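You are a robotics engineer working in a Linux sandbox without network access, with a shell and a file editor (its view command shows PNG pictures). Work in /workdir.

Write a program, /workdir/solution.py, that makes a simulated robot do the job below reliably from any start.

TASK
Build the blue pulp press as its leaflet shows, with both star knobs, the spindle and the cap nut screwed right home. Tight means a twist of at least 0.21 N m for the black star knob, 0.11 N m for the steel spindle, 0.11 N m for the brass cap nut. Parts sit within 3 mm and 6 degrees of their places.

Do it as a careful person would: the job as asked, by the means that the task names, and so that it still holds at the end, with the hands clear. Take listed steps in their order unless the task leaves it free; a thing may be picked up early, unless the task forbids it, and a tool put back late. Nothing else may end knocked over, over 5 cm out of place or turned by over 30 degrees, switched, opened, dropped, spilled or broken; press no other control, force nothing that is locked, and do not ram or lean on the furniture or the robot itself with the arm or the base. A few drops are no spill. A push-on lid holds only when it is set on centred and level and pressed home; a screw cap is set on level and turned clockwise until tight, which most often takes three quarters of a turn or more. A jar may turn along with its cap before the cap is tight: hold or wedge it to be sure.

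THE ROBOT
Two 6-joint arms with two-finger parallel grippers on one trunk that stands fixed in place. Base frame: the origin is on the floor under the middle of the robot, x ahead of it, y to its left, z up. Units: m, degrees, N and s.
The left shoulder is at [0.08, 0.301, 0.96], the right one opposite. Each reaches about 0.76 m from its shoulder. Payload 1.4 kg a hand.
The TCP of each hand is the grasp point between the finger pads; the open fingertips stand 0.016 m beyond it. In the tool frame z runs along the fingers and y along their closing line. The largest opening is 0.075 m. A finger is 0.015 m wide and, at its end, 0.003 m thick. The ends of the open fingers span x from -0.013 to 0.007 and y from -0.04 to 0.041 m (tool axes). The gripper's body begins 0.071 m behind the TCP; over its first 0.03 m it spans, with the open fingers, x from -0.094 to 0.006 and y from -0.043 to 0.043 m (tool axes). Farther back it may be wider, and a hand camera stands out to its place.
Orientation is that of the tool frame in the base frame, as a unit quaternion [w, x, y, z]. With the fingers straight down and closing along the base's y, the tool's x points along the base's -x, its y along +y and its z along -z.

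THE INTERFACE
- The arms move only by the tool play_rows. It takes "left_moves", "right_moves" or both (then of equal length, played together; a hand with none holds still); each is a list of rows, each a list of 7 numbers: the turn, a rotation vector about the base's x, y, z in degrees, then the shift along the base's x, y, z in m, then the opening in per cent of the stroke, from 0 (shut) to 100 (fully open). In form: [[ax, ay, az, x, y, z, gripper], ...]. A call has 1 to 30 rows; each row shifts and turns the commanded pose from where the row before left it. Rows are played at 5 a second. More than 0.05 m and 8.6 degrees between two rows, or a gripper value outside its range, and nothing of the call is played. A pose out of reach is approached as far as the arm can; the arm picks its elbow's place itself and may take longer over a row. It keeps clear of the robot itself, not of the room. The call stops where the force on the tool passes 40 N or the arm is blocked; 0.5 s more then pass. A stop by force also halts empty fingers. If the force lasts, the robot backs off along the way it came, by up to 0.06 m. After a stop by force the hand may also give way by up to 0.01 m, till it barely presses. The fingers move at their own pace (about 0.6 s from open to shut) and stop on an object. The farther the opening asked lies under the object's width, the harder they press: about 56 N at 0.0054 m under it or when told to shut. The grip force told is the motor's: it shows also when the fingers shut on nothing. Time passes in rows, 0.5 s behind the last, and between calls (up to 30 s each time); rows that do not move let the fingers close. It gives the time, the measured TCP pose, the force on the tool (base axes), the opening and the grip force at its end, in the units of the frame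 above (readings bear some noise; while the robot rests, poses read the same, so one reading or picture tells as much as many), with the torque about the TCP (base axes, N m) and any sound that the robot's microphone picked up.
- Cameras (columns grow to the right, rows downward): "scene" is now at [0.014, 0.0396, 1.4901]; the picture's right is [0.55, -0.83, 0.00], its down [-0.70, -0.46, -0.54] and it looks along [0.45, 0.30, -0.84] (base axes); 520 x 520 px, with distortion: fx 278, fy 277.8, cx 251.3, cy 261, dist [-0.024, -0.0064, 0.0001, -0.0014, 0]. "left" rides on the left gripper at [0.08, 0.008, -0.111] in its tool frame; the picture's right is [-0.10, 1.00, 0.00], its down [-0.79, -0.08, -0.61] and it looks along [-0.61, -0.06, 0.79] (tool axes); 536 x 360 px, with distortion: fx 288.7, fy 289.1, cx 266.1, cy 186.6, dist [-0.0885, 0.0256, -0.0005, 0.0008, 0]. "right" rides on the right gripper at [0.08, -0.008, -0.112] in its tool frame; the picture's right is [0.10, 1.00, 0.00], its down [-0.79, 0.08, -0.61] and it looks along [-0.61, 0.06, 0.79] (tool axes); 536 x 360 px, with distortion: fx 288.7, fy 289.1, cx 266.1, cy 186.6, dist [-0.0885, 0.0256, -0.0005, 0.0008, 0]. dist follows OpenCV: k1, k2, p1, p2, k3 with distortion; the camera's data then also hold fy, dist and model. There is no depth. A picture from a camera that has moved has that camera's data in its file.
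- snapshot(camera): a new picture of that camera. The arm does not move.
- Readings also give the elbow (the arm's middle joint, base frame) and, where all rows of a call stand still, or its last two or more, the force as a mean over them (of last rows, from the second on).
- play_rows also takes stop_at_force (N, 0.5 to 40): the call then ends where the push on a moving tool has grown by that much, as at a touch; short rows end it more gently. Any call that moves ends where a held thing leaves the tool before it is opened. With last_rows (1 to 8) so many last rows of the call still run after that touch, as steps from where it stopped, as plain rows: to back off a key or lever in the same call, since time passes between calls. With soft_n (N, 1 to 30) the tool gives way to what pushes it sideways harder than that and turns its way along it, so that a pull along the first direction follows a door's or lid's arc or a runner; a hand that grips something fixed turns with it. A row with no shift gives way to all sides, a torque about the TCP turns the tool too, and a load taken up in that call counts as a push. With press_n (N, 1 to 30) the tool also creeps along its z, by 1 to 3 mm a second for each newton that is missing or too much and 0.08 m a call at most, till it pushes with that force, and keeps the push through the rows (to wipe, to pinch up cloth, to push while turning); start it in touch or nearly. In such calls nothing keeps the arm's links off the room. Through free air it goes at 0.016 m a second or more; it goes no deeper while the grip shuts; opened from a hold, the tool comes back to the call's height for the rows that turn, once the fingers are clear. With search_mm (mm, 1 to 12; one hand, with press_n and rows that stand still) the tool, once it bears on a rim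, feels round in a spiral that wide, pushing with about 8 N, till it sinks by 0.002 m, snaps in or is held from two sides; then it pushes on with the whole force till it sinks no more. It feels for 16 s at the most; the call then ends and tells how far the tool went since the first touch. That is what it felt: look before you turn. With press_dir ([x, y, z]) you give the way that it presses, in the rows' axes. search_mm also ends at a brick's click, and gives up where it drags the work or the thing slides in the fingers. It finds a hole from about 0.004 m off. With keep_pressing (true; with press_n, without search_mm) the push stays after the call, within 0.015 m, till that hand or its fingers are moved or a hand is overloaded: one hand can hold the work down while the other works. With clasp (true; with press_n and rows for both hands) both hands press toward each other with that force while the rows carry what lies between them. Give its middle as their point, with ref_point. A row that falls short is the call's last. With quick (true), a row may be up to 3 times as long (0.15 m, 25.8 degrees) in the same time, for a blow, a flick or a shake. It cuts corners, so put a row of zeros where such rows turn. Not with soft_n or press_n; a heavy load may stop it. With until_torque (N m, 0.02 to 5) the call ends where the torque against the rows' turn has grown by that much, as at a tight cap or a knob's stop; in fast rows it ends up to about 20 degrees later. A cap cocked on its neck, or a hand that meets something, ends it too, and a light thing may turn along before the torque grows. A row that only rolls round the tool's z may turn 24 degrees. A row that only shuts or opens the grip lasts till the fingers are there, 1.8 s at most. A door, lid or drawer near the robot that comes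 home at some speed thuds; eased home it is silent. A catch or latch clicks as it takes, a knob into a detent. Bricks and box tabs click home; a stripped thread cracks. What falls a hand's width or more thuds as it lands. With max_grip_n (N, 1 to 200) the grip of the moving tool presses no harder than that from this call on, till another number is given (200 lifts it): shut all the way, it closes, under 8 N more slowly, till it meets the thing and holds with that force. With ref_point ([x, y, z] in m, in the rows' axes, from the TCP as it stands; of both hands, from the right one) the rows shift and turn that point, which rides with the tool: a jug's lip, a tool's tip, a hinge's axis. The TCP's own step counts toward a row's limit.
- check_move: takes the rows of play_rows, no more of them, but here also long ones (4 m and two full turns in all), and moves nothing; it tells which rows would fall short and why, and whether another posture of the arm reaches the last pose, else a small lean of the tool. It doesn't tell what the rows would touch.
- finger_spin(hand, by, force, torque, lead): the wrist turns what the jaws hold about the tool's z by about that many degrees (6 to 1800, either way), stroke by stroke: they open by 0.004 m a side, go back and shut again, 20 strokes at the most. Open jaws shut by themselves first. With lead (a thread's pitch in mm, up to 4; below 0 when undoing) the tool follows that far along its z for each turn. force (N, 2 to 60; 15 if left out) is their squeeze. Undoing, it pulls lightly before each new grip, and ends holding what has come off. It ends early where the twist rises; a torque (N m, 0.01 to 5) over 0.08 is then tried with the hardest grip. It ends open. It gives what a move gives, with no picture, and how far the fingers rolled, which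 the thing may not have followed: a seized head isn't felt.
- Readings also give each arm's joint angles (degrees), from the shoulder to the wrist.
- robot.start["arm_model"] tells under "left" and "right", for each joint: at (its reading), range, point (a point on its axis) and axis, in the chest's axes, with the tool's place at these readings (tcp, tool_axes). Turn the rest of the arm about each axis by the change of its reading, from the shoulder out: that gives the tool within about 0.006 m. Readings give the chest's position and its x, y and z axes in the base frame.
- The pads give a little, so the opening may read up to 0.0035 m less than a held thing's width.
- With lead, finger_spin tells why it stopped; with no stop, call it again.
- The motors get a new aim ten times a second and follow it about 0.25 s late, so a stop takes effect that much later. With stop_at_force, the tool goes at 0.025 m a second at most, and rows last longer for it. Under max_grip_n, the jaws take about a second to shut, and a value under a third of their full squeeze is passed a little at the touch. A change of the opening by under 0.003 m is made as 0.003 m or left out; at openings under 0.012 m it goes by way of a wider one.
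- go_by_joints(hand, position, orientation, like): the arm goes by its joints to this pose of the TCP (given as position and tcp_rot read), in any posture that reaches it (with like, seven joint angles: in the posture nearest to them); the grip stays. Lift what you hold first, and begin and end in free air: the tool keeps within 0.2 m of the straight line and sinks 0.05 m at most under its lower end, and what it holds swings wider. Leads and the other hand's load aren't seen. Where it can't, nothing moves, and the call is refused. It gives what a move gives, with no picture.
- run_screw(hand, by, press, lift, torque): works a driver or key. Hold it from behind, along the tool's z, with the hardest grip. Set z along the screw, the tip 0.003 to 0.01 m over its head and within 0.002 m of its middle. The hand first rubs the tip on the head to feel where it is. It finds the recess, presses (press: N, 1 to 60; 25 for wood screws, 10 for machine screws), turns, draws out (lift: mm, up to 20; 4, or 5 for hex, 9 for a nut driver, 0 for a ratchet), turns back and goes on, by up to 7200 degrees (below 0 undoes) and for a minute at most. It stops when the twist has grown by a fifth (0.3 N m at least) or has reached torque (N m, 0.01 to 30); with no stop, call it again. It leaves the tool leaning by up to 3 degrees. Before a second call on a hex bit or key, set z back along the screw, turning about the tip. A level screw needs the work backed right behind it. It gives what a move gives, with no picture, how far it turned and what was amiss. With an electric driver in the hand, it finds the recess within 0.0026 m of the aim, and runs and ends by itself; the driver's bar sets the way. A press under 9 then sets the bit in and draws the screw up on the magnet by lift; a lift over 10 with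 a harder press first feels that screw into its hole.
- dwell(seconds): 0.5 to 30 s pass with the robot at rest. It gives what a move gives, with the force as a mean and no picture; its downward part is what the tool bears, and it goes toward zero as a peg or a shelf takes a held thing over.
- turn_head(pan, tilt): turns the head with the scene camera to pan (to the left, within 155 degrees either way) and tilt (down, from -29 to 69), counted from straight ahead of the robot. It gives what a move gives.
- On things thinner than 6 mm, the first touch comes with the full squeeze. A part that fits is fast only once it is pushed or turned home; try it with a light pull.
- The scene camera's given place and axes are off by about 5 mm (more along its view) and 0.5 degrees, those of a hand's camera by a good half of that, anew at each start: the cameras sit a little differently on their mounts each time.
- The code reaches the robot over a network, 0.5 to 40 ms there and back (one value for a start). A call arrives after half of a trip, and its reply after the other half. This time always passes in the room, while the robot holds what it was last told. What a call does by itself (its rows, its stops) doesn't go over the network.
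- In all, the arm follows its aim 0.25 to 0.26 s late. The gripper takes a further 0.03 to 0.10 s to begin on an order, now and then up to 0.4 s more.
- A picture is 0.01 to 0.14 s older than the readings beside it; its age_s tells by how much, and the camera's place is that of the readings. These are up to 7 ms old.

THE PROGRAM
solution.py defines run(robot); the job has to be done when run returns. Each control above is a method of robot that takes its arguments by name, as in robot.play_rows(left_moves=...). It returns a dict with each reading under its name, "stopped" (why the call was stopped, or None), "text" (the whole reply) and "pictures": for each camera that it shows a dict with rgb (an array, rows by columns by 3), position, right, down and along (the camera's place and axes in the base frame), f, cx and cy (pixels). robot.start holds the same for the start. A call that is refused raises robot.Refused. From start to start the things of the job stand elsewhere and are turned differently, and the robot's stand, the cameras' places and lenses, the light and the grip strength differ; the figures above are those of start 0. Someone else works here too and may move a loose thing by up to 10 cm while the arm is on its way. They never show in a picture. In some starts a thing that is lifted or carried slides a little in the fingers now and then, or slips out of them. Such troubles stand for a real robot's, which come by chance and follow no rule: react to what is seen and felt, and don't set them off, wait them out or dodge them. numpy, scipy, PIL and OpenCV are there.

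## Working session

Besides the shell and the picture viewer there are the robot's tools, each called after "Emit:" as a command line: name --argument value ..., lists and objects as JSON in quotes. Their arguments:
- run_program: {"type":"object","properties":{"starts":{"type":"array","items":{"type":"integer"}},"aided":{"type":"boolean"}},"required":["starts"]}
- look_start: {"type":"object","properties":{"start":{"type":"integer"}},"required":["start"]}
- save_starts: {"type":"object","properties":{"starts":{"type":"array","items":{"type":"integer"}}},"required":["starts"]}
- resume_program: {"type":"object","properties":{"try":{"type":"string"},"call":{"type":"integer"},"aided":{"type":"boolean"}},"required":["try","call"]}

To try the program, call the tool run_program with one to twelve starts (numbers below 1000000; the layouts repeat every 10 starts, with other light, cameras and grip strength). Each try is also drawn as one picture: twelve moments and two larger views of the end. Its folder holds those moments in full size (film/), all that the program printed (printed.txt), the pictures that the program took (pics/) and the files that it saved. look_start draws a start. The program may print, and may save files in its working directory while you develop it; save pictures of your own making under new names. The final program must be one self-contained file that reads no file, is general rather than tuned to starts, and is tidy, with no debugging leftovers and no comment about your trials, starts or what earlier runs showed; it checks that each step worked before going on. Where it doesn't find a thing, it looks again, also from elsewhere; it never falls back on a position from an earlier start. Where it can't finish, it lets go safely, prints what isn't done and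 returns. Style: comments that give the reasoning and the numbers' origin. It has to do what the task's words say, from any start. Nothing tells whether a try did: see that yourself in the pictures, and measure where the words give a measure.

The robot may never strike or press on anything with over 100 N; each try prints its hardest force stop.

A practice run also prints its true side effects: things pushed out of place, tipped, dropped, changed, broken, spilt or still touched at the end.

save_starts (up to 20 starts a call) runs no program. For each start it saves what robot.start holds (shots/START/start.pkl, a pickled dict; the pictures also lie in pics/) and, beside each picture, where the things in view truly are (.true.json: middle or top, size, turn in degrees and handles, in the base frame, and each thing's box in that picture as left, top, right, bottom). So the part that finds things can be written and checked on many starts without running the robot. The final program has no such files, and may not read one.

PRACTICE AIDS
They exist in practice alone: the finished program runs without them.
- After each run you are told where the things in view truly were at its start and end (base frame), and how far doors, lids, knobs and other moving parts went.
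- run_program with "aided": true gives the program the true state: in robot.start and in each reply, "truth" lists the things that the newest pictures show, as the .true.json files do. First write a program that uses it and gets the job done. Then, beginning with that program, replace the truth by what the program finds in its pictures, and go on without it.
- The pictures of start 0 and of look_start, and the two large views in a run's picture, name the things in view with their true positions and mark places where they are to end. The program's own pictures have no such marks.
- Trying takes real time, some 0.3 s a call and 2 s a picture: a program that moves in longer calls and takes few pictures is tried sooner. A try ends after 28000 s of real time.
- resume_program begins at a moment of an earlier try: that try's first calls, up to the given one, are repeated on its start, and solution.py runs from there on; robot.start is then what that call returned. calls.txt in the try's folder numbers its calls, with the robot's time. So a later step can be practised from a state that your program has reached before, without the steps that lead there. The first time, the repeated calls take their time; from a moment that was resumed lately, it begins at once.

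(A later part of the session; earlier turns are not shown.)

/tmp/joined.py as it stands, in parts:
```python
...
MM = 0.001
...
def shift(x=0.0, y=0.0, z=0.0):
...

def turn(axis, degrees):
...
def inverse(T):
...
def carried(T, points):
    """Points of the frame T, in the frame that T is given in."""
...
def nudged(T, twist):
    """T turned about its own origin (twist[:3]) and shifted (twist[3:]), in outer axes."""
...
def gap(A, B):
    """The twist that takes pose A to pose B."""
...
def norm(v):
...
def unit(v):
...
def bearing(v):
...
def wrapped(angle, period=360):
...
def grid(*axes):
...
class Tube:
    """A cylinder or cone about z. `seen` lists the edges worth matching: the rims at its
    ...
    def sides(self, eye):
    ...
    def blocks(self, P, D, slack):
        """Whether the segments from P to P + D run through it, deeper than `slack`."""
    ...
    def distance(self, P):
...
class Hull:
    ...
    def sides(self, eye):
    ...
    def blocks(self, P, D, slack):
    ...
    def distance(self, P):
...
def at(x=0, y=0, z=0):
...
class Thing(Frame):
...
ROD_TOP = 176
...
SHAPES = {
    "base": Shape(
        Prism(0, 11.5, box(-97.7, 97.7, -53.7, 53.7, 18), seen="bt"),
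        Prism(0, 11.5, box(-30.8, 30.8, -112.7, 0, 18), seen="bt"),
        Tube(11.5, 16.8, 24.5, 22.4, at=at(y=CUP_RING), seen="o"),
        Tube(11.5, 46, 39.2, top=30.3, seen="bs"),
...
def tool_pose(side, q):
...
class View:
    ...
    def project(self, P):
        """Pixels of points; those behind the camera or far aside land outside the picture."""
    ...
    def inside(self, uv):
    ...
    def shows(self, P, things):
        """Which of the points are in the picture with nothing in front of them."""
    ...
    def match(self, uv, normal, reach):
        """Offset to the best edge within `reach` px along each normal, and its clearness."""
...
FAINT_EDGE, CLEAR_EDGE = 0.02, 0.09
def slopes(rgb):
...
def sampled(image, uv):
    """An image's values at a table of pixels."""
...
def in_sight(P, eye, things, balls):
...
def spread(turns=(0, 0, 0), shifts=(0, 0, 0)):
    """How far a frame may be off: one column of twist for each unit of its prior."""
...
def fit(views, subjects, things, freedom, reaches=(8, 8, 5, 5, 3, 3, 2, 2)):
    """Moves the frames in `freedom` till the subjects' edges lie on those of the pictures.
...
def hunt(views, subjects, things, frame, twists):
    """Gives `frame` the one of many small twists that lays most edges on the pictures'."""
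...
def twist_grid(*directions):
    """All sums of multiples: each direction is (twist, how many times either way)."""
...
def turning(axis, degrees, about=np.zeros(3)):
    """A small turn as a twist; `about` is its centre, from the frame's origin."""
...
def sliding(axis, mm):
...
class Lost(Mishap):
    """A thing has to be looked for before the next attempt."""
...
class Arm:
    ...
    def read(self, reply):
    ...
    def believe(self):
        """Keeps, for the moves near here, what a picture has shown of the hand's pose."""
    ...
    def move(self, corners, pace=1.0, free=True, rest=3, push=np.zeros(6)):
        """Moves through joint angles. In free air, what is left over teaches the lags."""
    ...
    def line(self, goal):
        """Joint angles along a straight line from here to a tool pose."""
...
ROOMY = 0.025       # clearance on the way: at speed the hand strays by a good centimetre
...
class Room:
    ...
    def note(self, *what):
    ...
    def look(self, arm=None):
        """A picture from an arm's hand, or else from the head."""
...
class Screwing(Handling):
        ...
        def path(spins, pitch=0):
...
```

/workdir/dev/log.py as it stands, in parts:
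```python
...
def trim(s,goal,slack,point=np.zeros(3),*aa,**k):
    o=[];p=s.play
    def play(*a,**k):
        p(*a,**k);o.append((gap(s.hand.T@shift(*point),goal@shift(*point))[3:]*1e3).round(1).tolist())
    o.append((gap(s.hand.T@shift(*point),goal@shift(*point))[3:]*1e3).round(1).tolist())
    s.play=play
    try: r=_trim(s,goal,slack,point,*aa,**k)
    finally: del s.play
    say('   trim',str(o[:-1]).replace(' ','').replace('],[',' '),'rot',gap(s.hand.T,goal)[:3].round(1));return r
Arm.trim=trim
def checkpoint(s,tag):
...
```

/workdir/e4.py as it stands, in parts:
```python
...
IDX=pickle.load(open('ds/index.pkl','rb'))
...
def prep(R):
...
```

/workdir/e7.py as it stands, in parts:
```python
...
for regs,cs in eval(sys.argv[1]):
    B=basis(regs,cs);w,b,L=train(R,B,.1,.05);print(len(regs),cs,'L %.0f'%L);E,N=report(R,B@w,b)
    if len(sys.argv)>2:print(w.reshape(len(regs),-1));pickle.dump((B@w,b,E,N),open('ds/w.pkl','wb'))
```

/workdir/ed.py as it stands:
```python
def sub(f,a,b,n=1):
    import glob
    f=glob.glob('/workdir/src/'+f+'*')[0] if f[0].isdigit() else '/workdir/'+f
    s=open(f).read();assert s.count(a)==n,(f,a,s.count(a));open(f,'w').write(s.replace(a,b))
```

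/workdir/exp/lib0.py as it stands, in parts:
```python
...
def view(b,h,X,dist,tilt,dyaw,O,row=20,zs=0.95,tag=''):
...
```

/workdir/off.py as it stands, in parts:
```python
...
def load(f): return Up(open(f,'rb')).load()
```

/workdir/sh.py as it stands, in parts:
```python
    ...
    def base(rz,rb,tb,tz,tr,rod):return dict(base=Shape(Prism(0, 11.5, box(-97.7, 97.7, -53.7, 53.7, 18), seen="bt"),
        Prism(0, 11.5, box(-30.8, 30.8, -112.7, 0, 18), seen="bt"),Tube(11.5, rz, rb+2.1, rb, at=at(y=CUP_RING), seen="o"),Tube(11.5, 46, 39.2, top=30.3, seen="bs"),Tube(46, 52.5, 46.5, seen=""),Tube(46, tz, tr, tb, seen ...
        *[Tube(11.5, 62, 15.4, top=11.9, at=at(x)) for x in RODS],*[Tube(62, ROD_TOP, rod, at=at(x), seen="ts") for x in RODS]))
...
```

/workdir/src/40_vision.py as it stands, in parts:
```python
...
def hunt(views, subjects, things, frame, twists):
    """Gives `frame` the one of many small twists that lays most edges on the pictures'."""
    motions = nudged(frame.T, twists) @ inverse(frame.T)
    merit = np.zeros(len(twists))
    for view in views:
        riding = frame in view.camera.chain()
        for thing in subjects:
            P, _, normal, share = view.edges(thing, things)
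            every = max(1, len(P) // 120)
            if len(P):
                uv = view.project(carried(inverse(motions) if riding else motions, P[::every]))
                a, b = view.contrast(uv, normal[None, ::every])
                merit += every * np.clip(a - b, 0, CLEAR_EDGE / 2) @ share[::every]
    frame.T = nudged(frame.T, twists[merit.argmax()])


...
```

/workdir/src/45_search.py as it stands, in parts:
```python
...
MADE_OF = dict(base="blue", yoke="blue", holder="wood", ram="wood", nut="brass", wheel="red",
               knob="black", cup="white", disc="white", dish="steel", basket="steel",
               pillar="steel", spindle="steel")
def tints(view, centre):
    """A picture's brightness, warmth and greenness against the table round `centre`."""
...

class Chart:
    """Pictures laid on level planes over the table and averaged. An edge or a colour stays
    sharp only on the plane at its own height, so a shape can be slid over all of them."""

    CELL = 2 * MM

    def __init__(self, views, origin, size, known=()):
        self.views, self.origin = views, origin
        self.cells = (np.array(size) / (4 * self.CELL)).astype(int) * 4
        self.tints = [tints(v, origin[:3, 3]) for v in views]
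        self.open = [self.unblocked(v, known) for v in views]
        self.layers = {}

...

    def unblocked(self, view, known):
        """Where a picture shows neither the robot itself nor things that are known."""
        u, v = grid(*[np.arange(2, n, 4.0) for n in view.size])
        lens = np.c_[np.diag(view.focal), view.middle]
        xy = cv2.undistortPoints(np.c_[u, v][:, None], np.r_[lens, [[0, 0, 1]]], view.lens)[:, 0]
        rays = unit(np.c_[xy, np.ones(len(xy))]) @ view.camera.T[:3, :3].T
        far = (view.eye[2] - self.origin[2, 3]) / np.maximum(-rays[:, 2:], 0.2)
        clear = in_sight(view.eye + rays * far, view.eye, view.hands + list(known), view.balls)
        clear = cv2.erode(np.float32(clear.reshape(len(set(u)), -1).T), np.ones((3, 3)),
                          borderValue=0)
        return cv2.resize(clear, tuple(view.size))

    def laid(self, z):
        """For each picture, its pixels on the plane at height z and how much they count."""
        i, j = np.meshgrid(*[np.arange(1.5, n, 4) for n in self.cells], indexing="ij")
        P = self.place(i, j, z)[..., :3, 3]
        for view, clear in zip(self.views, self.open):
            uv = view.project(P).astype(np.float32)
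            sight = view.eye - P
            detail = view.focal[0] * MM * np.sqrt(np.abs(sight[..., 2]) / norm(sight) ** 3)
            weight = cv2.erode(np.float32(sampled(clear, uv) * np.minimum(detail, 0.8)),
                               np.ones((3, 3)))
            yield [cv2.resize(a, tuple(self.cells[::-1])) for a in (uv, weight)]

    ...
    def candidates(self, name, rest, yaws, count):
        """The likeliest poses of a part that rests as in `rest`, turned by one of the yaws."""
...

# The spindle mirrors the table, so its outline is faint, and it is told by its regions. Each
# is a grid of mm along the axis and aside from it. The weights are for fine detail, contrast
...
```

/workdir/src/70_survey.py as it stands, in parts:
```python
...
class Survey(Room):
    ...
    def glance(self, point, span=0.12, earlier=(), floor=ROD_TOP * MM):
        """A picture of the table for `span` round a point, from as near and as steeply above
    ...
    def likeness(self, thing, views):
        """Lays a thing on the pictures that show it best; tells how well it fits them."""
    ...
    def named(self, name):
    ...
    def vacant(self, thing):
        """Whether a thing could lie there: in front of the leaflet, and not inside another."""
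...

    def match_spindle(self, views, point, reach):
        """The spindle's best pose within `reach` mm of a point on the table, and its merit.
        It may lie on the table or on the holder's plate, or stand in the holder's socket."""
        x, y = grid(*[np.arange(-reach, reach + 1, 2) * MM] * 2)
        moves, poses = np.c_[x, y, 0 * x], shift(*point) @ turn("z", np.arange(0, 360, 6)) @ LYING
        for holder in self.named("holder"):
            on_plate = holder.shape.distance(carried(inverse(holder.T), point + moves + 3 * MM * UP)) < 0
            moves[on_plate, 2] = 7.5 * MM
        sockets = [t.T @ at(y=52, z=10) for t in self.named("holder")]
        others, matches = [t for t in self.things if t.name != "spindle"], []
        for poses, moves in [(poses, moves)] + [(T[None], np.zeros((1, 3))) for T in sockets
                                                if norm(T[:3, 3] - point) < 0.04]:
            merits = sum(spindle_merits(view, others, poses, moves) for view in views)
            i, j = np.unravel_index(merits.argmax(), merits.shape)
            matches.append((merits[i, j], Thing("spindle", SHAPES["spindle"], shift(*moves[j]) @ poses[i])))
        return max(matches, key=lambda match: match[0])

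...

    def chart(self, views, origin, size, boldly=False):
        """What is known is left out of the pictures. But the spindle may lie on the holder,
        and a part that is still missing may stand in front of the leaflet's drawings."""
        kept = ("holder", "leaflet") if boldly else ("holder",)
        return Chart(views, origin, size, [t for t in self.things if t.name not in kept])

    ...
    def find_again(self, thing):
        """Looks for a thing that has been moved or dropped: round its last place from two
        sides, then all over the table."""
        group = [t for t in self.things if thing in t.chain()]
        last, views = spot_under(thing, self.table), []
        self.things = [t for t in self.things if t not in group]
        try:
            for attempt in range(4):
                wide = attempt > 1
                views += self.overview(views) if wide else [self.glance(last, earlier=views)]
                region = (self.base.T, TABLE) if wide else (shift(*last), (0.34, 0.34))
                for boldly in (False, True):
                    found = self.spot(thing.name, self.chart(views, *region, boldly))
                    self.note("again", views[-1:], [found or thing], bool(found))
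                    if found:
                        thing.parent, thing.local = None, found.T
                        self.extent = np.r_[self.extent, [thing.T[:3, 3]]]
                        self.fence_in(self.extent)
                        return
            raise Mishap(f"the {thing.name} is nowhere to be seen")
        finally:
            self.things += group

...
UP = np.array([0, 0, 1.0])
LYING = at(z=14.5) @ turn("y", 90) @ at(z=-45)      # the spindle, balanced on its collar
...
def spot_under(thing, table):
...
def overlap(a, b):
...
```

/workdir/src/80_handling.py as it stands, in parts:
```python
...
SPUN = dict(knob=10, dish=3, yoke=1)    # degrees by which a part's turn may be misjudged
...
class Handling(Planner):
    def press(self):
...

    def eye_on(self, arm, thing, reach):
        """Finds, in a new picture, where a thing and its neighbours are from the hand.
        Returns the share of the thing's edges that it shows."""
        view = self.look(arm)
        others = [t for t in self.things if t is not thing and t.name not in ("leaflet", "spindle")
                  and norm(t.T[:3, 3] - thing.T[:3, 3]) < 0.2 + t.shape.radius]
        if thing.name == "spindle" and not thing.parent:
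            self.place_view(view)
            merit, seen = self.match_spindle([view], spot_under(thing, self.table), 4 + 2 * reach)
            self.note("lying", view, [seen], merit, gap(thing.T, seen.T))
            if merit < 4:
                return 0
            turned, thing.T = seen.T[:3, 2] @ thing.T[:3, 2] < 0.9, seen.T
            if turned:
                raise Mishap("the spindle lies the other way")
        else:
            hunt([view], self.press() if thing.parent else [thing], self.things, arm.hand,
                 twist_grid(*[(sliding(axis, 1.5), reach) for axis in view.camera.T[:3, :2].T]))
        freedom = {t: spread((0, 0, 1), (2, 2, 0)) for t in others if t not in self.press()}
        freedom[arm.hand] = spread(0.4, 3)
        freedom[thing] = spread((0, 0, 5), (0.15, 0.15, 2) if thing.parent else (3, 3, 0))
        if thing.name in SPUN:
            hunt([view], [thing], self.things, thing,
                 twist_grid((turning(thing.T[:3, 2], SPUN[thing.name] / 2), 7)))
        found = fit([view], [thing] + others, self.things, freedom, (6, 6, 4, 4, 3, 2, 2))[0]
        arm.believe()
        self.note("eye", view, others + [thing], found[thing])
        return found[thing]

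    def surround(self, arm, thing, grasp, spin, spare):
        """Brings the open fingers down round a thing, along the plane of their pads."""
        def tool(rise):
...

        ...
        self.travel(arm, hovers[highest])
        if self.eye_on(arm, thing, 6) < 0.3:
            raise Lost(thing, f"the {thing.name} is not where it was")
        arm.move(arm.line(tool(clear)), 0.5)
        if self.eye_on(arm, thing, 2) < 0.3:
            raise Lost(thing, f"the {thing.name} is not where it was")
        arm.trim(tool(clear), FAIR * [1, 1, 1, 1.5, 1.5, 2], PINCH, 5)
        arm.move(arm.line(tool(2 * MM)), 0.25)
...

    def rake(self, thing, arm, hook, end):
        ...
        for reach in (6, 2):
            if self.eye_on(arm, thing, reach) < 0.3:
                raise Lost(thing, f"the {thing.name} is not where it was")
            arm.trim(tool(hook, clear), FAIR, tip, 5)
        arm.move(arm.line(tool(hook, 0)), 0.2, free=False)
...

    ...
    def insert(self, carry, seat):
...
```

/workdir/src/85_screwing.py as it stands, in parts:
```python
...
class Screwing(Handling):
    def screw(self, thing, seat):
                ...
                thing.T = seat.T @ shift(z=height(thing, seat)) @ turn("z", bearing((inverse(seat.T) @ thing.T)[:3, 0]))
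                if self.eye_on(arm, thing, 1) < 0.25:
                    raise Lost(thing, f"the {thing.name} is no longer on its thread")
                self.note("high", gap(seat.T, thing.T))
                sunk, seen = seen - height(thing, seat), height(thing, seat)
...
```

```bash
cd /workdir && sed -i 's/train(R,B,.1,.05)/train(R,B,.3,.3)/' e7.py && python3 e7.py "[(R6,'one vivid B30 dg a6 c6'),([[0],[1,2],[3,4],[5,6,7],[8]],'one vivid B30 dg a6 c6'),(R5,'one vivid B30 dg a6 c6')]" w && cat > e8.py <<'E'
from e4 import *
R=pickle.load(open('ds/F.pkl','rb'));prep(R);w,b,E,N=pickle.load(open('ds/w.pkl','rb'));keys={}
for r in R:
    if r['pos'] and r['vis']>.75 and r['dist']<.33: keys.setdefault(IDX[r['i']]['key'],[]).append((r['X'].astype(np.float32)@np.float32(w)).reshape(-1,121))
rng=np.random.default_rng(0)
for k,M in keys.items():
    if len(M)<3:continue
    o=[]
    for _ in range(60):
        m=sum(M[j] for j in rng.choice(len(M),3,False));o.append((m.max(),m[DY<20].max()-m[DY>20].max(),DY[m.max(1).argmax()]))
    o=np.array(o);print(k[0][-2:],len(M),'merit',np.percentile(o[:,0],[0,50]),'margin',np.percentile(o[:,1],[0,50]),'yaw',np.percentile(o[:,2],[50,100]),'single',np.percentile([m.max() for m in M],[0,50]))
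E
python3 e8.py
```

```text
6 one vivid B30 dg a6 c6 L 660
b 7.5 wrongdir 19/362 yaw [ 0.  6. 12.] mm [2.05 3.51 5.85] pos [ 3.86  5.23  7.38 10.63 15.72] margin [-0.49 -0.01  1.25  3.36] neg [-2.96  1.72  3.74  4.47  6.13]
[[-3.25  0.01  2.27  2.9   3.86 -0.04]
 [-0.22 -1.68  0.13  2.55 -0.19 -1.14]
 [-1.1  -1.44  0.87  3.12 -0.04  2.17]
 [-0.75  1.73  3.46 -2.19  0.02  1.38]
 [-0.54  1.32 -1.43  0.9  -2.71 -1.18]
 [-1.76  1.34  3.65 -2.41  9.73 -1.7 ]]
5 one vivid B30 dg a6 c6 L 671
b 7.8 wrongdir 19/362 yaw [ 0.  9. 12.] mm [2.03 3.55 6.07] pos [ 4.25  5.6   7.64 10.82 15.97] margin [-0.35 -0.    1.29  3.29] neg [-2.86  1.7   4.42  4.96  6.38]
[[-3.32  0.02  2.54  3.1   4.14 -0.06]
 [-0.13 -1.8   0.19  2.76 -0.09 -1.27]
 [-1.   -1.5   0.98  3.3   0.    2.15]
 [-0.6   1.54  0.13 -0.43 -2.65 -0.43]
 [-1.99  1.09  4.37 -2.37 10.87 -1.58]]
5 one vivid B30 dg a6 c6 L 669
b 7.6 wrongdir 18/362 yaw [ 0.  9. 12.] mm [2.05 3.72 6.18] pos [ 4.07  5.35  7.34 10.6  15.69] margin [-0.4   0.02  1.18  3.24] neg [-2.88  1.69  3.97  4.7   5.98]
[[-3.32  0.09  2.46  2.96  3.91 -0.02]
 [-0.33 -1.52  0.3   2.54 -0.24 -1.15]
 [-1.1  -1.37  1.    3.22 -0.06  2.17]
 [-0.51  1.52 -0.92  0.43 -2.83 -0.85]
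 [-2.11  1.62  4.4  -2.62 10.56 -1.61]]
30 3 merit [26.34 26.34] margin [9.16 9.16] yaw [0. 0.] single [ 6.26 10.18]
37 10 merit [ 7.86 23.6 ] margin [0.86 7.98] yaw [0. 9.] single [ 7.17 10.33]
40 5 merit [27.66 36.06] margin [10.68 13.77] yaw [0. 0.] single [ 6.95 13.2 ]
40 16 merit [24.07 34.79] margin [ 6.06 13.52] yaw [0. 3.] single [ 7.24 13.2 ]
40 33 merit [29.78 40.27] margin [ 8.65 16.57] yaw [0. 3.] single [ 6.61 13.68]
40 6 merit [27.79 36.  ] margin [14.66 17.31] yaw [0. 0.] single [ 6.49 14.08]
41 7 merit [26.11 31.75] margin [ 7.17 15.01] yaw [0. 0.] single [ 7.79 11.01]
41 30 merit [24.99 31.17] margin [ 6.63 11.41] yaw [0. 3.] single [ 6.54 10.96]
41 5 merit [35.76 37.93] margin [17.04 20.  ] yaw [0. 0.] single [10.84 12.88]
42 4 merit [14.99 22.08] margin [ 9.32 10.98] yaw [0. 0.] single [ 6.4  10.52]
42 5 merit [13.41 17.66] margin [2.2  7.42] yaw [ 0. 12.] single [4.39 7.7 ]
42 9 merit [11.54 19.6 ] margin [1.87 4.65] yaw [ 9. 18.] single [5.54 7.98]
42 20 merit [ 4.73 18.64] margin [0.49 6.13] yaw [ 6. 18.] single [3.73 7.31]
42 15 merit [11.33 23.05] margin [ 2.08 10.24] yaw [ 0. 18.] single [4.53 7.  ]
43 12 merit [26.53 32.39] margin [ 7.43 11.19] yaw [0. 0.] single [ 7.52 10.77]
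46 4 merit [49.9  51.98] margin [21.73 22.56] yaw [0. 0.] single [15.21 17.58]
46 17 merit [29.61 42.93] margin [10.07 14.94] yaw [0. 3.] single [ 9.38 15.35]
46 5 merit [39.54 46.99] margin [20.82 23.46] yaw [0. 3.] single [11.06 18.46]
46 11 merit [16.71 37.63] margin [12.59 20.1 ] yaw [ 0. 12.] single [ 8.15 16.25]
49 4 merit [41.58 42.05] margin [17.8 18.7] yaw [0. 0.] single [12.92 14.83]
49 4 merit [49.38 49.54] margin [22.88 23.58] yaw [0. 0.] single [13.02 19.  ]
```

```bash
cd /workdir && python3 - <<'E'
s=open('src/45_search.py').read()
a=s.index("# The spindle mirrors the table, so its outline")
s=s[:a]+'''# The spindle mirrors the table, so that its outline alone is too faint to go by. These weights
# were fitted to pictures of it and of its look-alikes. Each row is for 100 samples of a region;
# the columns are for being in sight at all, vivid colour, fine detail, a tint unlike that of
# the surroundings, and slopes along and across the axis (for edges: their normal).
SPINDLE_WEIGHTS = np.float32([[-3.3, 0.0, 2.5, 3.1, 4.1, 0.0],      # thread
                              [-0.1, -1.8, 0.2, 2.8, 0.0, -1.3],    # collar
                              [-1.0, -1.5, 1.0, 3.3, 0.0, 2.2],     # shaft and tip
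                              [-0.6, 1.5, 0.0, -0.4, -2.7, -0.4],   # the 6 mm round it
                              [-2.0, 1.1, 4.4, -2.4, 10.9, -1.6]])  # edges


def steel_cues(view, things, table):
    """Two images: the first four cues of SPINDLE_WEIGHTS, and the products of the slopes.
    Other colourless things and the leaflet are blanked out."""
    blur = lambda image, width: cv2.GaussianBlur(np.float32(image), (0, 0), width)
    tint, level = tints(view, table), np.log(view.rgb.mean(2) + 20)
    grey = np.float32(likeness(tint, "steel"))
    bare = cv2.erode(grey, np.ones((3, 3)))
    detail = blur(np.square(blur(level, 0.8) - blur(level, 2)), 1)
    green = np.uint8(np.clip(128 + 400 * tint[..., 2], 0, 255))
    unlike = np.minimum(np.abs(np.float32(green) - cv2.medianBlur(green, 41)) / 24, 1)
    plain = [t for t in things if MADE_OF.get(t.name, "white") in ("white", "black", "steel")]
    clear, (gx, gy) = unblocked(view, plain, table[2]), view.slope
    return (np.dstack([clear, clear * (1 - grey), clear * bare * detail / (detail + 0.03 ** 2),
                       clear * bare * unlike]),
            np.dstack([clear * bare * blur((a * b).sum(2), 0.7)
                       for a, b in ((gx, gx), (gy, gy), (gx, gy))]))


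def spindle_regions(T, eye):
    """Points 1.5 mm apart on a plane through the spindle that faces the eye, and which of
    its regions is seen at each."""
    middle, eye = SHAPES["spindle"].centre, carried(inverse(T), eye)
    aside = unit(np.cross([0, 0, 1], middle - eye))
    a, b = np.mgrid[-35:36, -14:15] * 1.5 * MM
    P = middle + np.outer(a, np.cross(unit(middle - eye), aside)) + np.outer(b, aside)
    rays, region = 0.12 * unit(P - eye), np.full(len(P), -1)
    far_to_near = list(zip(SHAPES["spindle"].solids, (0, 0, 1, 2, 2)))[::1 if eye[2] > middle[2] else -1]
    for (solid, _), number in far_to_near:
        region[solid.blocks(P - rays / 2, rays, 0)] = number
    apart = cv2.distanceTransform(np.uint8(region < 0).reshape(a.shape), cv2.DIST_L2, 3).ravel()
    region[(apart > 0) & (apart < 4.5)] = 3
    return carried(T, P[region >= 0]), region[region >= 0]


def spindle_merits(view, cues, things, poses, moves):
    """A table of the evidence for the spindle at each pose, shifted by each of the moves.
    One close picture gives 6 to 18 where it is, and seldom over 4 by chance."""
    merits = np.zeros((len(poses), len(moves)))
    for merit, T in zip(merits, poses):
        spindle = Thing("spindle", SHAPES["spindle"], T)
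        P, region = spindle_regions(T, view.eye)
        shown, middle = view.shows(P, things), carried(T, spindle.shape.centre)
        if shown.any() and view.inside(view.project(middle)):
            _, edges, normals, _ = view.edges(spindle, things + [spindle])
            axis = unit(view.project(middle + MM * T[:3, 2]) - view.project(middle))
            x, y = np.float32(np.r_[np.tile(axis, (shown.sum(), 1)), normals]).T
            uv = (np.r_[view.project(P[shown]), edges]
                  + (view.project(middle + moves) - view.project(middle))[:, None])
            xx, yy, xy = sampled(cues[1], uv).transpose(2, 0, 1)
            along = np.maximum(xx * x * x + yy * y * y + 2 * xy * x * y, 0)
            slope = np.dstack([along, np.maximum(xx + yy - along, 0)])
            seen = np.dstack([sampled(cues[0], uv), slope / (slope + 0.06 ** 2)])
            weights = SPINDLE_WEIGHTS[np.r_[region[shown], np.full(len(edges), 4)]]
            merit += seen.reshape(len(moves), -1) @ weights.ravel() / 100
    return merits
'''
a=s.index("    def unblocked(self, view, known):");b=s.index("    def laid(self, z):")
s=s[:a]+s[b:]
s=s.replace("self.open = [self.unblocked(v, known) for v in views]","self.open = [unblocked(v, known, origin[2, 3]) for v in views]")
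s=s.replace("class Chart:",'''def unblocked(view, known, table):
    """Where a picture shows neither the robot itself nor things that are known."""
    u, v = grid(*[np.arange(1.5, n, 4) for n in view.size])
    lens = np.c_[np.diag(view.focal), view.middle]
    xy = cv2.undistortPoints(np.c_[u, v][:, None], np.r_[lens, [[0, 0, 1]]], view.lens)[:, 0]
    rays = unit(np.c_[xy, np.ones(len(xy))]) @ view.camera.T[:3, :3].T
    far = (view.eye[2] - table) / np.maximum(-rays[:, 2:], 0.2)
    clear = in_sight(view.eye + rays * far, view.eye, view.hands + list(known), view.balls)
    clear = np.float32(clear.reshape(len(set(u)), -1).T)
    return cv2.resize(cv2.erode(clear, np.ones((3, 3)), borderValue=0), tuple(view.size))


class Chart:''')
open('src/45_search.py','w').write(s)
s=open('src/70_survey.py').read()
a=s.index("    def match_spindle(");b=s.index("    def chart(self")
s=s[:a]+'''    def match_spindle(self, views, point, reach, expected=None):
        """The spindle's best pose within `reach` mm of a point on the table, and its merit.
        It may lie on the table or on the holder's plate, or stand in the holder's socket.
        One picture may mistake its ends by a merit of 1 or 2, so an `expected` axis gets 3."""
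        others, holders = [t for t in self.things if t.name != "spindle"], self.named("holder")
        cues = [steel_cues(view, others, point) for view in views]

        def best(poses, moves):
            merits = sum(spindle_merits(v, c, others, poses, moves) for v, c in zip(views, cues))
            if expected is not None:
                merits -= 3 * (poses[:, None, :3, 2] @ expected < 0.95)
            i, j = np.unravel_index(merits.argmax(), merits.shape)
            return merits[i, j], Thing("spindle", SHAPES["spindle"], shift(*moves[j]) @ poses[i])

        def lying(point, reach, step, yaws):
            x, y = grid(*[np.arange(-reach, reach + step / 2, step) * MM] * 2)
            moves = np.c_[x, y, 0 * x]
            for holder in holders:
                under = carried(inverse(holder.T), point + moves + 3 * MM * UP)
                moves[holder.shape.distance(under) < 0, 2] = 7.5 * MM
            return best(shift(*point) @ turn("z", yaws) @ LYING, moves)

        rough = lying(point, reach, 2 + reach // 20, np.arange(0, 360, 9))[1].T @ inverse(LYING)
        matches = [lying(np.r_[rough[:2, 3], point[2]], 3, 0.75, bearing(rough[:3, 0]) + np.arange(-8, 9, 2))]
        for socket in (holder.T @ at(y=52, z=10) for holder in holders):
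            if norm(socket[:3, 3] - point) < 0.04:
                matches.append(best(socket[None], np.zeros((1, 3))))
        return max(matches, key=lambda match: match[0])

    def spot_spindle(self, chart):
        """From afar it is no more than a glint. So the glints are ranked by the pictures at
        hand, and then looked at closely from three sides."""
        points = [(T @ inverse(LYING))[:3, 3]
                  for T in chart.candidates("spindle", LYING, range(0, 180, 6), 10)
                  if self.vacant(Thing("spindle", SHAPES["spindle"], T))]
        guesses, seen, best = [], [], (10, None)
        for point in points + [carried(t.T, [0, 0.052, 0]) for t in self.named("holder")]:
            ring = point + Tube.ring(0.04, 0.015)[0][::10]
            views = sorted(chart.views, key=lambda v: v.shows(ring, self.things).mean() ** 2
                           * (point - v.eye)[2] / norm(v.eye - point) ** 3)
            guesses.append(self.match_spindle(views[:2], point, 24))
        self.note("glints", [round(m, 1) for m, _ in guesses])
        for _, guess in sorted(guesses, key=lambda guess: -guess[0]):
            point = spot_under(guess, self.table)
            if best[0] < 16 and len(seen) < 5 and all(norm(point - p) > 0.02 for p in seen):
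                seen.append(point)
                views = [self.glance(point, 0.07, floor=0.075)]
                merit, thing = self.match_spindle(views, point, 24)
                if merit > 2.5:
                    for _ in range(2):
                        views.append(self.glance(spot_under(thing, self.table), 0.07, views, 0.075))
                    merit, thing = self.match_spindle(views, point, 24)
                self.note("spindle", views, [thing], merit)
                if merit > best[0] and not any(overlap(thing, t) for t in self.things if t.name != "holder"):
                    best = merit, thing
        return best[1]

'''+s[b:]
open('src/70_survey.py','w').write(s)
E
cat > e9.py <<'E'
"""single close views: corrected camera against bare kinematics"""
from off import *
AX=pickle.load(open('ds/axis.pkl','rb'))
for d in sorted(glob.glob('runs/023_start4*')):
    L=load(d+'/log.pkl');s=L['s'];b=[t for t in L['truth'] if t['name'].endswith('base')][0];M=s.base.T@inverse(shift(*b['centre'][:2],.74)@turn('z',b['yaw']+0.)@at(y=29.5));del L['V']
    n=0
    for f in sorted(glob.glob(d+'/my/[0-9]*.pkl')):
        with open(f,'rb') as h: head=h.read(120)
        if b'lying' not in head: continue
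        N=load(f);t=[t for t in N['truth'] if t['name'].endswith('spindle')];v=N['views'][0]
        if not t or n>9:continue
        t=t[0];c=carried(M,np.array(t['centre']));key=(d,tuple(t['centre']),t['yaw'])
        if not v.shows(c[None]+[0,0,.015],[])[0] or key not in AX: continue
        n+=1;yaw=t['yaw']+bearing(M[:3,0])+AX[key];arm=[a for a in N['arms'] if a.hand is v.camera.parent][0];s.things=N['things']
        kin=arm.usual_stand@tool_pose(arm.side,arm.q);dev=gap(kin,arm.hand.T);o=[]
        for H in(arm.hand.T,kin):
            arm.hand.T=H;t0=time.time();m,sp=s.match_spindle([v],np.r_[c[:2],s.table],14,turn('z',yaw)[:3,0])
            o+=['m %4.1f'%m,((carried(sp.T,[0,0,.043])-c)*1e3).round(1),'yaw %3.0f'%wrapped(bearing(sp.T[:3,2])-yaw)]
        print(d[-2:],f[-7:-4],(dev*[1,1,1,1e3,1e3,1e3]).round(1),*o,'%.1fs'%(time.time()-t0))
E
python3 e9.py
```

```text
40 075 [ 0.1  0.6  0.3  0.1  1.9 -1.9] m  8.8 [ 0.1  2.7 -0.5] yaw  -0 m  9.0 [ 0.8  3.5 -0.5] yaw  -0 1.0s
40 092 [-0.4 -0.   0.  -0.1 -0.8 -0.3] m 14.4 [ 0.8  0.5 -0.5] yaw  -0 m 15.0 [ 1.3  2.  -0.5] yaw  -0 1.5s
40 093 [-0.3 -0.1  0.1  1.7 -0.2 -0.7] m 14.8 [ 0.1  1.2 -0.5] yaw  -2 m 15.3 [-1.4  2.  -0.5] yaw  -2 1.5s
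40 095 [-0.5  0.9 -0.   1.3  0.3 -0.4] m 16.7 [-0.6  2.  -0.5] yaw  -2 m 16.5 [-1.1  2.  -0.5] yaw  -2 1.5s
40 113 [ 0.   0.  -0.  -0.8 -0.1 -1.4] m  8.1 [ 0.1  1.2 -0.5] yaw  -0 m  8.1 [ 2.1  2.  -0.5] yaw  -0 1.0s
40 120 [-0.3  0.3 -0.3  0.1  0.2 -0.5] m 14.2 [ 0.1  1.2 -0.5] yaw  -0 m 14.1 [ 0.8  2.7 -0.5] yaw  -0 1.1s
40 122 [-0.3  0.4 -0.4 -0.  -0.7 -1. ] m 13.4 [ 0.1  0.7 -0.5] yaw  -0 m 12.8 [ 0.8  3.5 -0.5] yaw  -0 1.2s
40 123 [ 0.1  0.2  0.1 -1.2  0.3  0. ] m 15.1 [ 0.1  0.7 -0.5] yaw  -0 m 15.1 [ 1.3  0.7 -0.5] yaw  -0 1.1s
40 124 [-0.   0.6 -0.6  0.5 -1.5 -1.1] m 14.8 [ 0.6  0.7 -0.5] yaw  -2 m 15.3 [ 1.3  1.2 -0.5] yaw  -0 1.2s
40 126 [-0.1  0.6 -0.5  0.8 -0.8 -1.2] m 14.5 [ 1.3  0.7 -0.5] yaw  -0 m 14.7 [ 0.8  0.7 -0.5] yaw  -0 1.3s
41 054 [-0.   0.4 -0.   1.7  1.2 -1.9] m  7.9 [ 1.2 -1.2 -0.5] yaw  -1 m  8.2 [ 4.   4.8 -0.5] yaw  -3 1.0s
41 055 [-0.2  0.2  0.1  2.   2.5 -2.9] m 12.0 [ 3.2  1.6 -0.5] yaw  -1 m 11.7 [ 4.   0.3 -0.5] yaw  -1 1.1s
41 056 [-0.   0.3 -0.1  2.1  1.1 -1.8] m  8.6 [-0.8 -3.9 -0.5] yaw  -1 m  9.1 [ 1.3  1.5 -0.5] yaw  -3 1.0s
41 057 [-0.2 -0.   0.1  1.5  2.1 -1.4] m 11.9 [ 2.5  1.6 -0.5] yaw  -1 m 11.5 [ 2.   0.3 -0.5] yaw  -1 1.1s
41 058 [ 0.   0.1 -0.1  1.2  1.1 -2.2] m 10.6 [ 2.5  0.8 -0.5] yaw  -1 m 10.5 [ 3.9  4.4 -0.5] yaw   1 1.0s
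41 074 [-0.2  0.1 -0.1  1.1  1.7 -1.1] m 12.6 [ 2.6  0.7 -0.5] yaw  -0 m 12.5 [ 1.9 -0.6 -0.5] yaw  -0 1.1s
41 076 [-0.1  0.1 -0.5  0.8  0.3 -0.9] m 11.7 [ 3.1 -0.1 -0.5] yaw  -0 m 11.6 [ 2.6 -0.1 -0.5] yaw  -0 1.0s
41 077 [-0.1  0.1 -0.5  0.4  0.7 -2.2] m 11.6 [ 3.2 -0.1 -0.5] yaw  -2 m 11.8 [ 4.6  0.7 -0.5] yaw  -0 1.1s
41 078 [-0.1  0.2 -0.4  0.5  1.  -1.2] m 12.9 [ 3.1 -0.1 -0.5] yaw  -0 m 12.4 [ 4.1  0.2 -0.5] yaw  -0 1.1s
41 079 [-0.1  0.1 -0.4  0.4  0.9 -2.3] m 11.9 [ 3.9  0.7 -0.5] yaw  -0 m 12.1 [ 4.6  0.7 -0.5] yaw  -0 1.1s
42 006 [-0.   0.  -0.  -0.2  5.9 -6.1] m 10.1 [-0.5  5.5  0.5] yaw  -1 m  9.7 [ 2.  -1.7  0.5] yaw   1 1.2s
42 007 [-0.1 -0.2 -0.4 -0.9  0.7 -0.3] m  1.7 [-9.7 -4.   0.5] yaw  -3 m  1.5 [-9.9 -4.5  0.5] yaw  -4 0.9s
42 027 [-0.   0.   0.   7.8 -0.3  3.2] m  8.8 [ 7.7 14.8  0.5] yaw   1 m 10.3 [2.5 7.3 0.5] yaw  -1 1.2s
42 028 [ 0.2  0.5 -0.1 -0.7 -0.4 -3.3] m 10.9 [3.3 0.  0.5] yaw  -1 m  9.1 [1.7 8.1 0.5] yaw   3 1.1s
42 030 [ 0.2  1.  -0.1 -0.2 -0.  -5.2] m 11.6 [ 2.8 -2.5  0.5] yaw  -1 m  8.6 [ 3.  10.6  0.5] yaw   1 1.1s
42 038 [ 0.2  0.5 -0.2  0.5  0.1 -3.2] m  8.9 [ 2.  -4.   0.5] yaw   0 m  7.8 [2.4 4.5 0.5] yaw  -3 1.1s
42 040 [ 0.3  1.  -0.2  0.5 -1.3 -4.4] m 10.2 [ 2.8 -5.7  0.5] yaw   0 m  8.0 [3.3 6.5 0.5] yaw   0 1.1s
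42 048 [-0.  -0.  -0.  -7.8  1.8 -2.2] m 11.6 [-4.4  2.5 -0.5] yaw  -7 m  9.7 [ 3.6  7.9 -0.5] yaw  -9 1.1s
42 049 [ 0.1  0.6  0.1  1.   1.  -3.5] m 10.1 [ 2.9  0.4 -0.5] yaw  -9 m  8.6 [ 2.2  8.1 -0.5] yaw -11 1.2s
42 051 [ 0.2  0.9  0.1  0.9  1.2 -3.6] m 11.3 [ 2.3 -2.5 -0.5] yaw  -7 m 10.0 [ 1.6  5.2 -0.5] yaw  -9 1.1s
43 027 [ 0.3 -0.3  0.  -0.8  0.6 -2.6] m 13.3 [ 1.1  0.5 -0. ] yaw  -0 m 13.4 [ 1.6  0.5 -0. ] yaw  -0 1.3s
43 028 [ 0.1 -0.2  0.   1.   0.5 -1.8] m 13.8 [ 0.3  0.5 -0. ] yaw  -0 m 14.3 [-0.4  0.5 -0. ] yaw  -0 1.2s
43 029 [ 0.2 -0.3 -0.  -0.8  0.8 -2.5] m 13.0 [ 0.3  0.5 -0. ] yaw  -0 m 13.1 [ 1.8  0.5 -0. ] yaw  -0 1.3s
43 030 [ 0.2 -0.1 -0.   1.1  0.5 -1.9] m 13.2 [ 0.3  0.5 -0. ] yaw  -0 m 13.3 [-0.2 -0.3 -0. ] yaw   2 1.3s
43 032 [ 0.3 -0.  -0.1  1.   0.5 -2. ] m 12.3 [ 0.3  0.5 -0. ] yaw   2 m 12.6 [-0.5  0.5 -0. ] yaw   2 1.3s
43 033 [ 0.3 -0.1 -0.1  0.5  0.3 -1.8] m 14.5 [ 0.3  0.5 -0. ] yaw  -0 m 14.7 [ 0.3 -0.2 -0. ] yaw  -0 1.3s
43 035 [ 0.4 -0.1 -0.2  0.7  0.3 -2. ] m 12.5 [-0.5 -0.3 -0. ] yaw   2 m 13.3 [ 0.3  0.5 -0. ] yaw   2 1.2s
43 038 [ 0.  -0.2  0.   3.2 -0.3 -1.5] m 15.0 [-0.2  0.5 -0.5] yaw  -0 m 15.0 [-3.5  0.2 -0.5] yaw  -0 1.4s
43 040 [ 0.1 -0.3 -0.   3.3 -0.5 -2.3] m 14.2 [-0.2  0.5 -0.5] yaw  -0 m 14.5 [-3.5  0.2 -0.5] yaw  -0 1.4s
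46 024 [ 0.1  0.1 -0.1  0.3  5.1 -0.8] m 18.9 [ 1.7 -0.7 -0.5] yaw  -2 m 18.8 [ 3.8 -6.  -0.5] yaw   0 1.2s
46 026 [ 0.6  0.5  0.7 -0.7  4.5 -0.8] m 19.8 [ 3.8 -1.2 -0.5] yaw   0 m 19.2 [ 7.1 -5.7 -0.5] yaw   4 1.4s
46 034 [ 0.3  0.5 -0.5  0.9 -2.  -1.9] m 10.9 [ 1.8 -2.7 -0.5] yaw   0 m 10.6 [ 2.5 -4.7 -0.5] yaw   0 1.3s
46 040 [ 0.   0.  -0.  -0.8  6.2 -2.1] m 20.7 [ 0.5  0.  -0.5] yaw   0 m 20.9 [ 5.3 -6.  -0.5] yaw   2 1.0s
46 042 [ 0.2  0.1 -0.   2.3  4.2 -2.4] m 19.7 [ 2.6 -1.2 -0.5] yaw   2 m 19.4 [ 7.9 -5.2 -0.5] yaw   5 1.4s
46 045 [-0.2 -0.2 -0.4  1.9 -2.4 -3.8] m 18.3 [1.7 1.7 0.5] yaw  -2 m 18.8 [-0.3  5.   0.5] yaw   0 1.5s
46 047 [-0.3 -0.1 -0.   2.9 -3.1 -2.6] m 19.9 [1.7 0.3 0.5] yaw   0 m 19.8 [-2.3  5.8  0.5] yaw   0 1.4s
46 055 [-0.2 -0.2 -0.2  0.9 -2.  -1.7] m 17.4 [ 1.2 -0.1 -0.5] yaw  -1 m 17.3 [-0.1  1.9 -0.5] yaw   1 1.3s
46 057 [-0.2  0.1 -0.2  1.6 -2.7 -3.8] m 16.1 [ 1.2 -0.1 -0.5] yaw  -1 m 16.1 [-0.9  2.7 -0.5] yaw   1 1.6s
46 058 [-0.  -0.   0.2  1.1 -0.3 -1.2] m 18.6 [ 1.9 -0.6 -0.5] yaw   1 m 18.7 [-0.1  0.7 -0.5] yaw   1 1.4s
49 039 [-0.  -0.3 -0.2  0.6 -1.3  0.6] m 16.4 [-1.2 -0.2  0.5] yaw  -0 m 16.0 [-2.7 -0.2  0.5] yaw  -0 1.5s
49 041 [-0.2 -0.4 -0.2  1.4 -2.4 -0.1] m 15.3 [-1.9 -1.5  0.5] yaw   1 m 15.8 [-3.9  1.7  0.5] yaw   2 1.5s
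49 044 [-0.6 -0.3  0.1  1.1 -0.5 -1.7] m 13.9 [ 2.9  1.2 -0.5] yaw   5 m 13.8 [ 0.9  2.  -0.5] yaw   5 1.3s
49 045 [-0.2 -0.5 -0.2  1.8 -0.5 -1.8] m 20.9 [-0.7  1.2 -0.5] yaw   1 m 21.1 [-3.3  2.  -0.5] yaw   1 1.5s
49 046 [-0.2 -0.1  0.1  1.9 -1.  -1.1] m 19.9 [-0.7  0.7 -0.5] yaw   1 m 20.0 [-2.7  2.  -0.5] yaw   1 1.3s
49 048 [-0.5 -0.2  0.1  1.2 -1.4 -0.2] m 20.1 [-1.3  0.  -0.5] yaw   1 m 20.4 [-2.   2.  -0.5] yaw   1 1.3s
```

```bash
cd /workdir && cat > /tmp/p.py <<'E'
import sys;sys.path.insert(0,'/workdir')
from ed import sub
sub('40','''    """Gives `frame` the one of many small twists that lays most edges on the pictures'."""
    motions = nudged(frame.T, twists) @ inverse(frame.T)
    merit = np.zeros(len(twists))
''','''    """Gives `frame` the one of many small twists that lays most edges on the pictures'. The
    largest has to gain 8 clear samples, so that grain alone moves nothing."""
    motions = nudged(frame.T, twists) @ inverse(frame.T)
    size = norm(twists / np.diag(spread(1, 1))) ** 2
    merit = -4 * CLEAR_EDGE * size / size.max()
''')
s=open('/workdir/src/80_handling.py').read()
a=s.index("    def eye_on(");b=s.index("    def surround(")
s=s[:a]+'''    def eye_on(self, arm, thing, reach):
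        """Finds, in a new picture, where a thing and its neighbours are from the hand."""
        view, lying = self.look(arm), thing.name == "spindle" and not thing.parent
        near = [t for t in self.things if norm(t.T[:3, 3] - thing.T[:3, 3]) < 0.2 + t.shape.radius
                and (t.parent or t.name not in ("leaflet", "spindle"))]
        hunt([view], near if lying else self.press() if thing.parent else [thing], self.things, arm.hand,
             twist_grid(*[(sliding(axis, 1.5), reach) for axis in view.camera.T[:3, :2].T]))
        freedom = {t: spread((0, 0, 1), (2, 2, 0)) for t in near if t not in self.press()}
        freedom[arm.hand] = spread(0.4, 3)
        freedom[thing] = spread((0, 0, 5), (0.15, 0.15, 2) if thing.parent else (3, 3, 0))
        if thing.name in SPUN:
            hunt([view], [thing], self.things, thing,
                 twist_grid((turning(thing.T[:3, 2], SPUN[thing.name] / 2), 7)))
        found = fit([view], near, self.things, freedom, (6, 6, 4, 4, 3, 2, 2))[0]
        arm.believe()
        if lying:
            merit, seen = self.match_spindle([view], spot_under(thing, self.table), 4 + 2 * reach, thing.T[:3, 2])
            self.note("lying", view, [seen], merit, gap(thing.T, seen.T))
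            there = merit > 4 and seen.T[:3, 2] @ thing.T[:3, 2] > 0.9
            thing.T = seen.T if there else thing.T
        else:
            self.note("eye", view, [t for t in near if t is not thing] + [thing], found[thing])
            there = found[thing] > (0.25 if thing.parent else 0.3)
        if not there:
            raise Lost(thing, f"the {thing.name} is not where it was")

'''+s[b:]
open('/workdir/src/80_handling.py','w').write(s)
sub('80','''        if self.eye_on(arm, thing, 6) < 0.3:
            raise Lost(thing, f"the {thing.name} is not where it was")
        arm.move(arm.line(tool(clear)), 0.5)
        if self.eye_on(arm, thing, 2) < 0.3:
            raise Lost(thing, f"the {thing.name} is not where it was")
''','''        self.eye_on(arm, thing, 6)
        arm.move(arm.line(tool(clear)), 0.5)
        self.eye_on(arm, thing, 2)
''')
sub('80','''            if self.eye_on(arm, thing, reach) < 0.3:
                raise Lost(thing, f"the {thing.name} is not where it was")
''','''            self.eye_on(arm, thing, reach)
''')
sub('85','''                if self.eye_on(arm, thing, 1) < 0.25:
                    raise Lost(thing, f"the {thing.name} is no longer on its thread")
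''','''                self.eye_on(arm, thing, 1)
''')
sub('70','''        self.things = [t for t in self.things if t not in group]
        try:''','''        self.things = [t for t in self.things if t not in group]
        floor, self.floor = self.floor, min(2 * thing.shape.radius, ROD_TOP * MM) - ROOMY / 2
        try:''')
sub('70','''        finally:
            self.things += group
''','''        finally:
            self.things, self.floor = self.things + group, floor
''')
E
python3 /tmp/p.py; sed -n 21,53p runs/023_start42/dev.txt | cut -c1-260; ls runs/023_start42 runs/023_start42/film
```

```text
== checkpoint survey 66 t 189.1 wall 225 cpu 50 MB 390
[('base', [0.562, -0.064, 0.737]), ('leaflet', [0.76, 0.009, 0.737]), ('yoke', [0.399, -0.184, 0.737]), ('holder', [0.56, -0.224, 0.737]), ('ram', [0.627, 0.14, 0.737]), ('wheel', [0.43, -0.381, 0.737]), ('knob', [0.481, -0.287, 0.737]), ('knob', [0.542, -0.28
[70] lying #6 6.64 [  0.    0.  -78.   43.8  -0.9   0. ]
[70] mishap the spindle lies the other way
[72] staging -1 0.21 0.53
[72] plan spindle 0.24 1 215 225.00 180.00 False
   ! play_rows stopped in row 15 (right hand): the arm was blocked (hand on something outside); the commanded pose is now the measured one [] None [([-0.08, -0.04, -0.24], [-3.8, -0.3, 0.1])]
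[79] mishap the right arm stopped in row 15 (right hand): the arm was blocked (hand on something outside); the commanded pose is now the measured one
[81] staging -1 0.18 0.49
[81] plan spindle 0.19 1 215 225.00 180.00 False
   ! play_rows stopped in row 8 (right hand): the arm was blocked (hand on something outside); the commanded pose is now the measured one [] None [([-0.19, 0.08, -0.36], [-0.5, 1.6, 0.0])]
[84] mishap the right arm stopped in row 8 (right hand): the arm was blocked (hand on something outside); the commanded pose is now the measured one
[86] staging -1 0.19 0.53
[86] plan spindle 0.19 1 215 225.00 180.00 False
[89] lying #7 5.15 [   0.     0.  -114.   -15.5  -53.2    0. ]
[89] mishap the spindle lies the other way
[90] plan pillar 0.92 1 50 52.50 120.00 True
[94] eye #8 0.93
[96] eye #9 0.78
   trim [[2.8,-0.3,5.6 -3.8,-0.1,-1.4 -3.6,-0.3,-1.1 2.4,0.3,5.4 -6.0,-0.5,-4.0 -5.4,-0.4,-3.4]] rot [-0.1  0.8 -0. ]
   trim [[1.9,0.2,1.3 -5.2,-0.6,-5.6 -4.4,-0.6,-4.7 0.4,0.0,0.1]] rot [-0.  -0.2 -0.1]
[108] grip [ 0.   0.1  0.1 -0.4 -0.   0.3] 0.0191
[110] hold #10 0.96 inhand [ 0.3 -0.3  7.6] 48.60
[116] sight #11 0.68 0.71 inhand [-0.1 -0.3  8.3] 49.40
   trim [[1.8,-1.2,4.4 0.1,-0.2,2.5]] rot [ 0.3 -0.5 -0.3]
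[121] sight #12 0.68 0.77 inhand [-0.2 -0.3  8.5] 49.50
[121] miss [ 0.4 -0.6 -0.3 -0.3  0.5  3.5]
[122] depth 0.0098 [  -0.1   -1.4  -67.6    0.1    0.9 -104.2]
   trim [[1.1,0.3,0.0 0.4,-0.2,-0.9]] rot [-0.  -0.3  0. ]
[126] seat [ -0.1  -0.3 -67.3   0.9   0.1  -1.4]
[131] sight #13 0.65 0.81
[131] set pillar [ 0.01  0.2  -0.06] 0.30 67.35 0.81
   truth [([0.533, -0.422, 0.78], -94.0, 0), ([0.56, 0.005, 0.842], -102.0, 0)]
runs/023_start42:
calls.pkl
calls.txt
dev.txt
film
film.png
log.pkl
my
pics
printed.txt
solution.py

runs/023_start42/film:
00_0s.png
01_39s.png
02_84s.png
03_160s.png
04_247s.png
05_350s.png
06_489s.png
07_672s.png
08_926s.png
09_1092s.png
10_1277s.png
11_1461s.png
```

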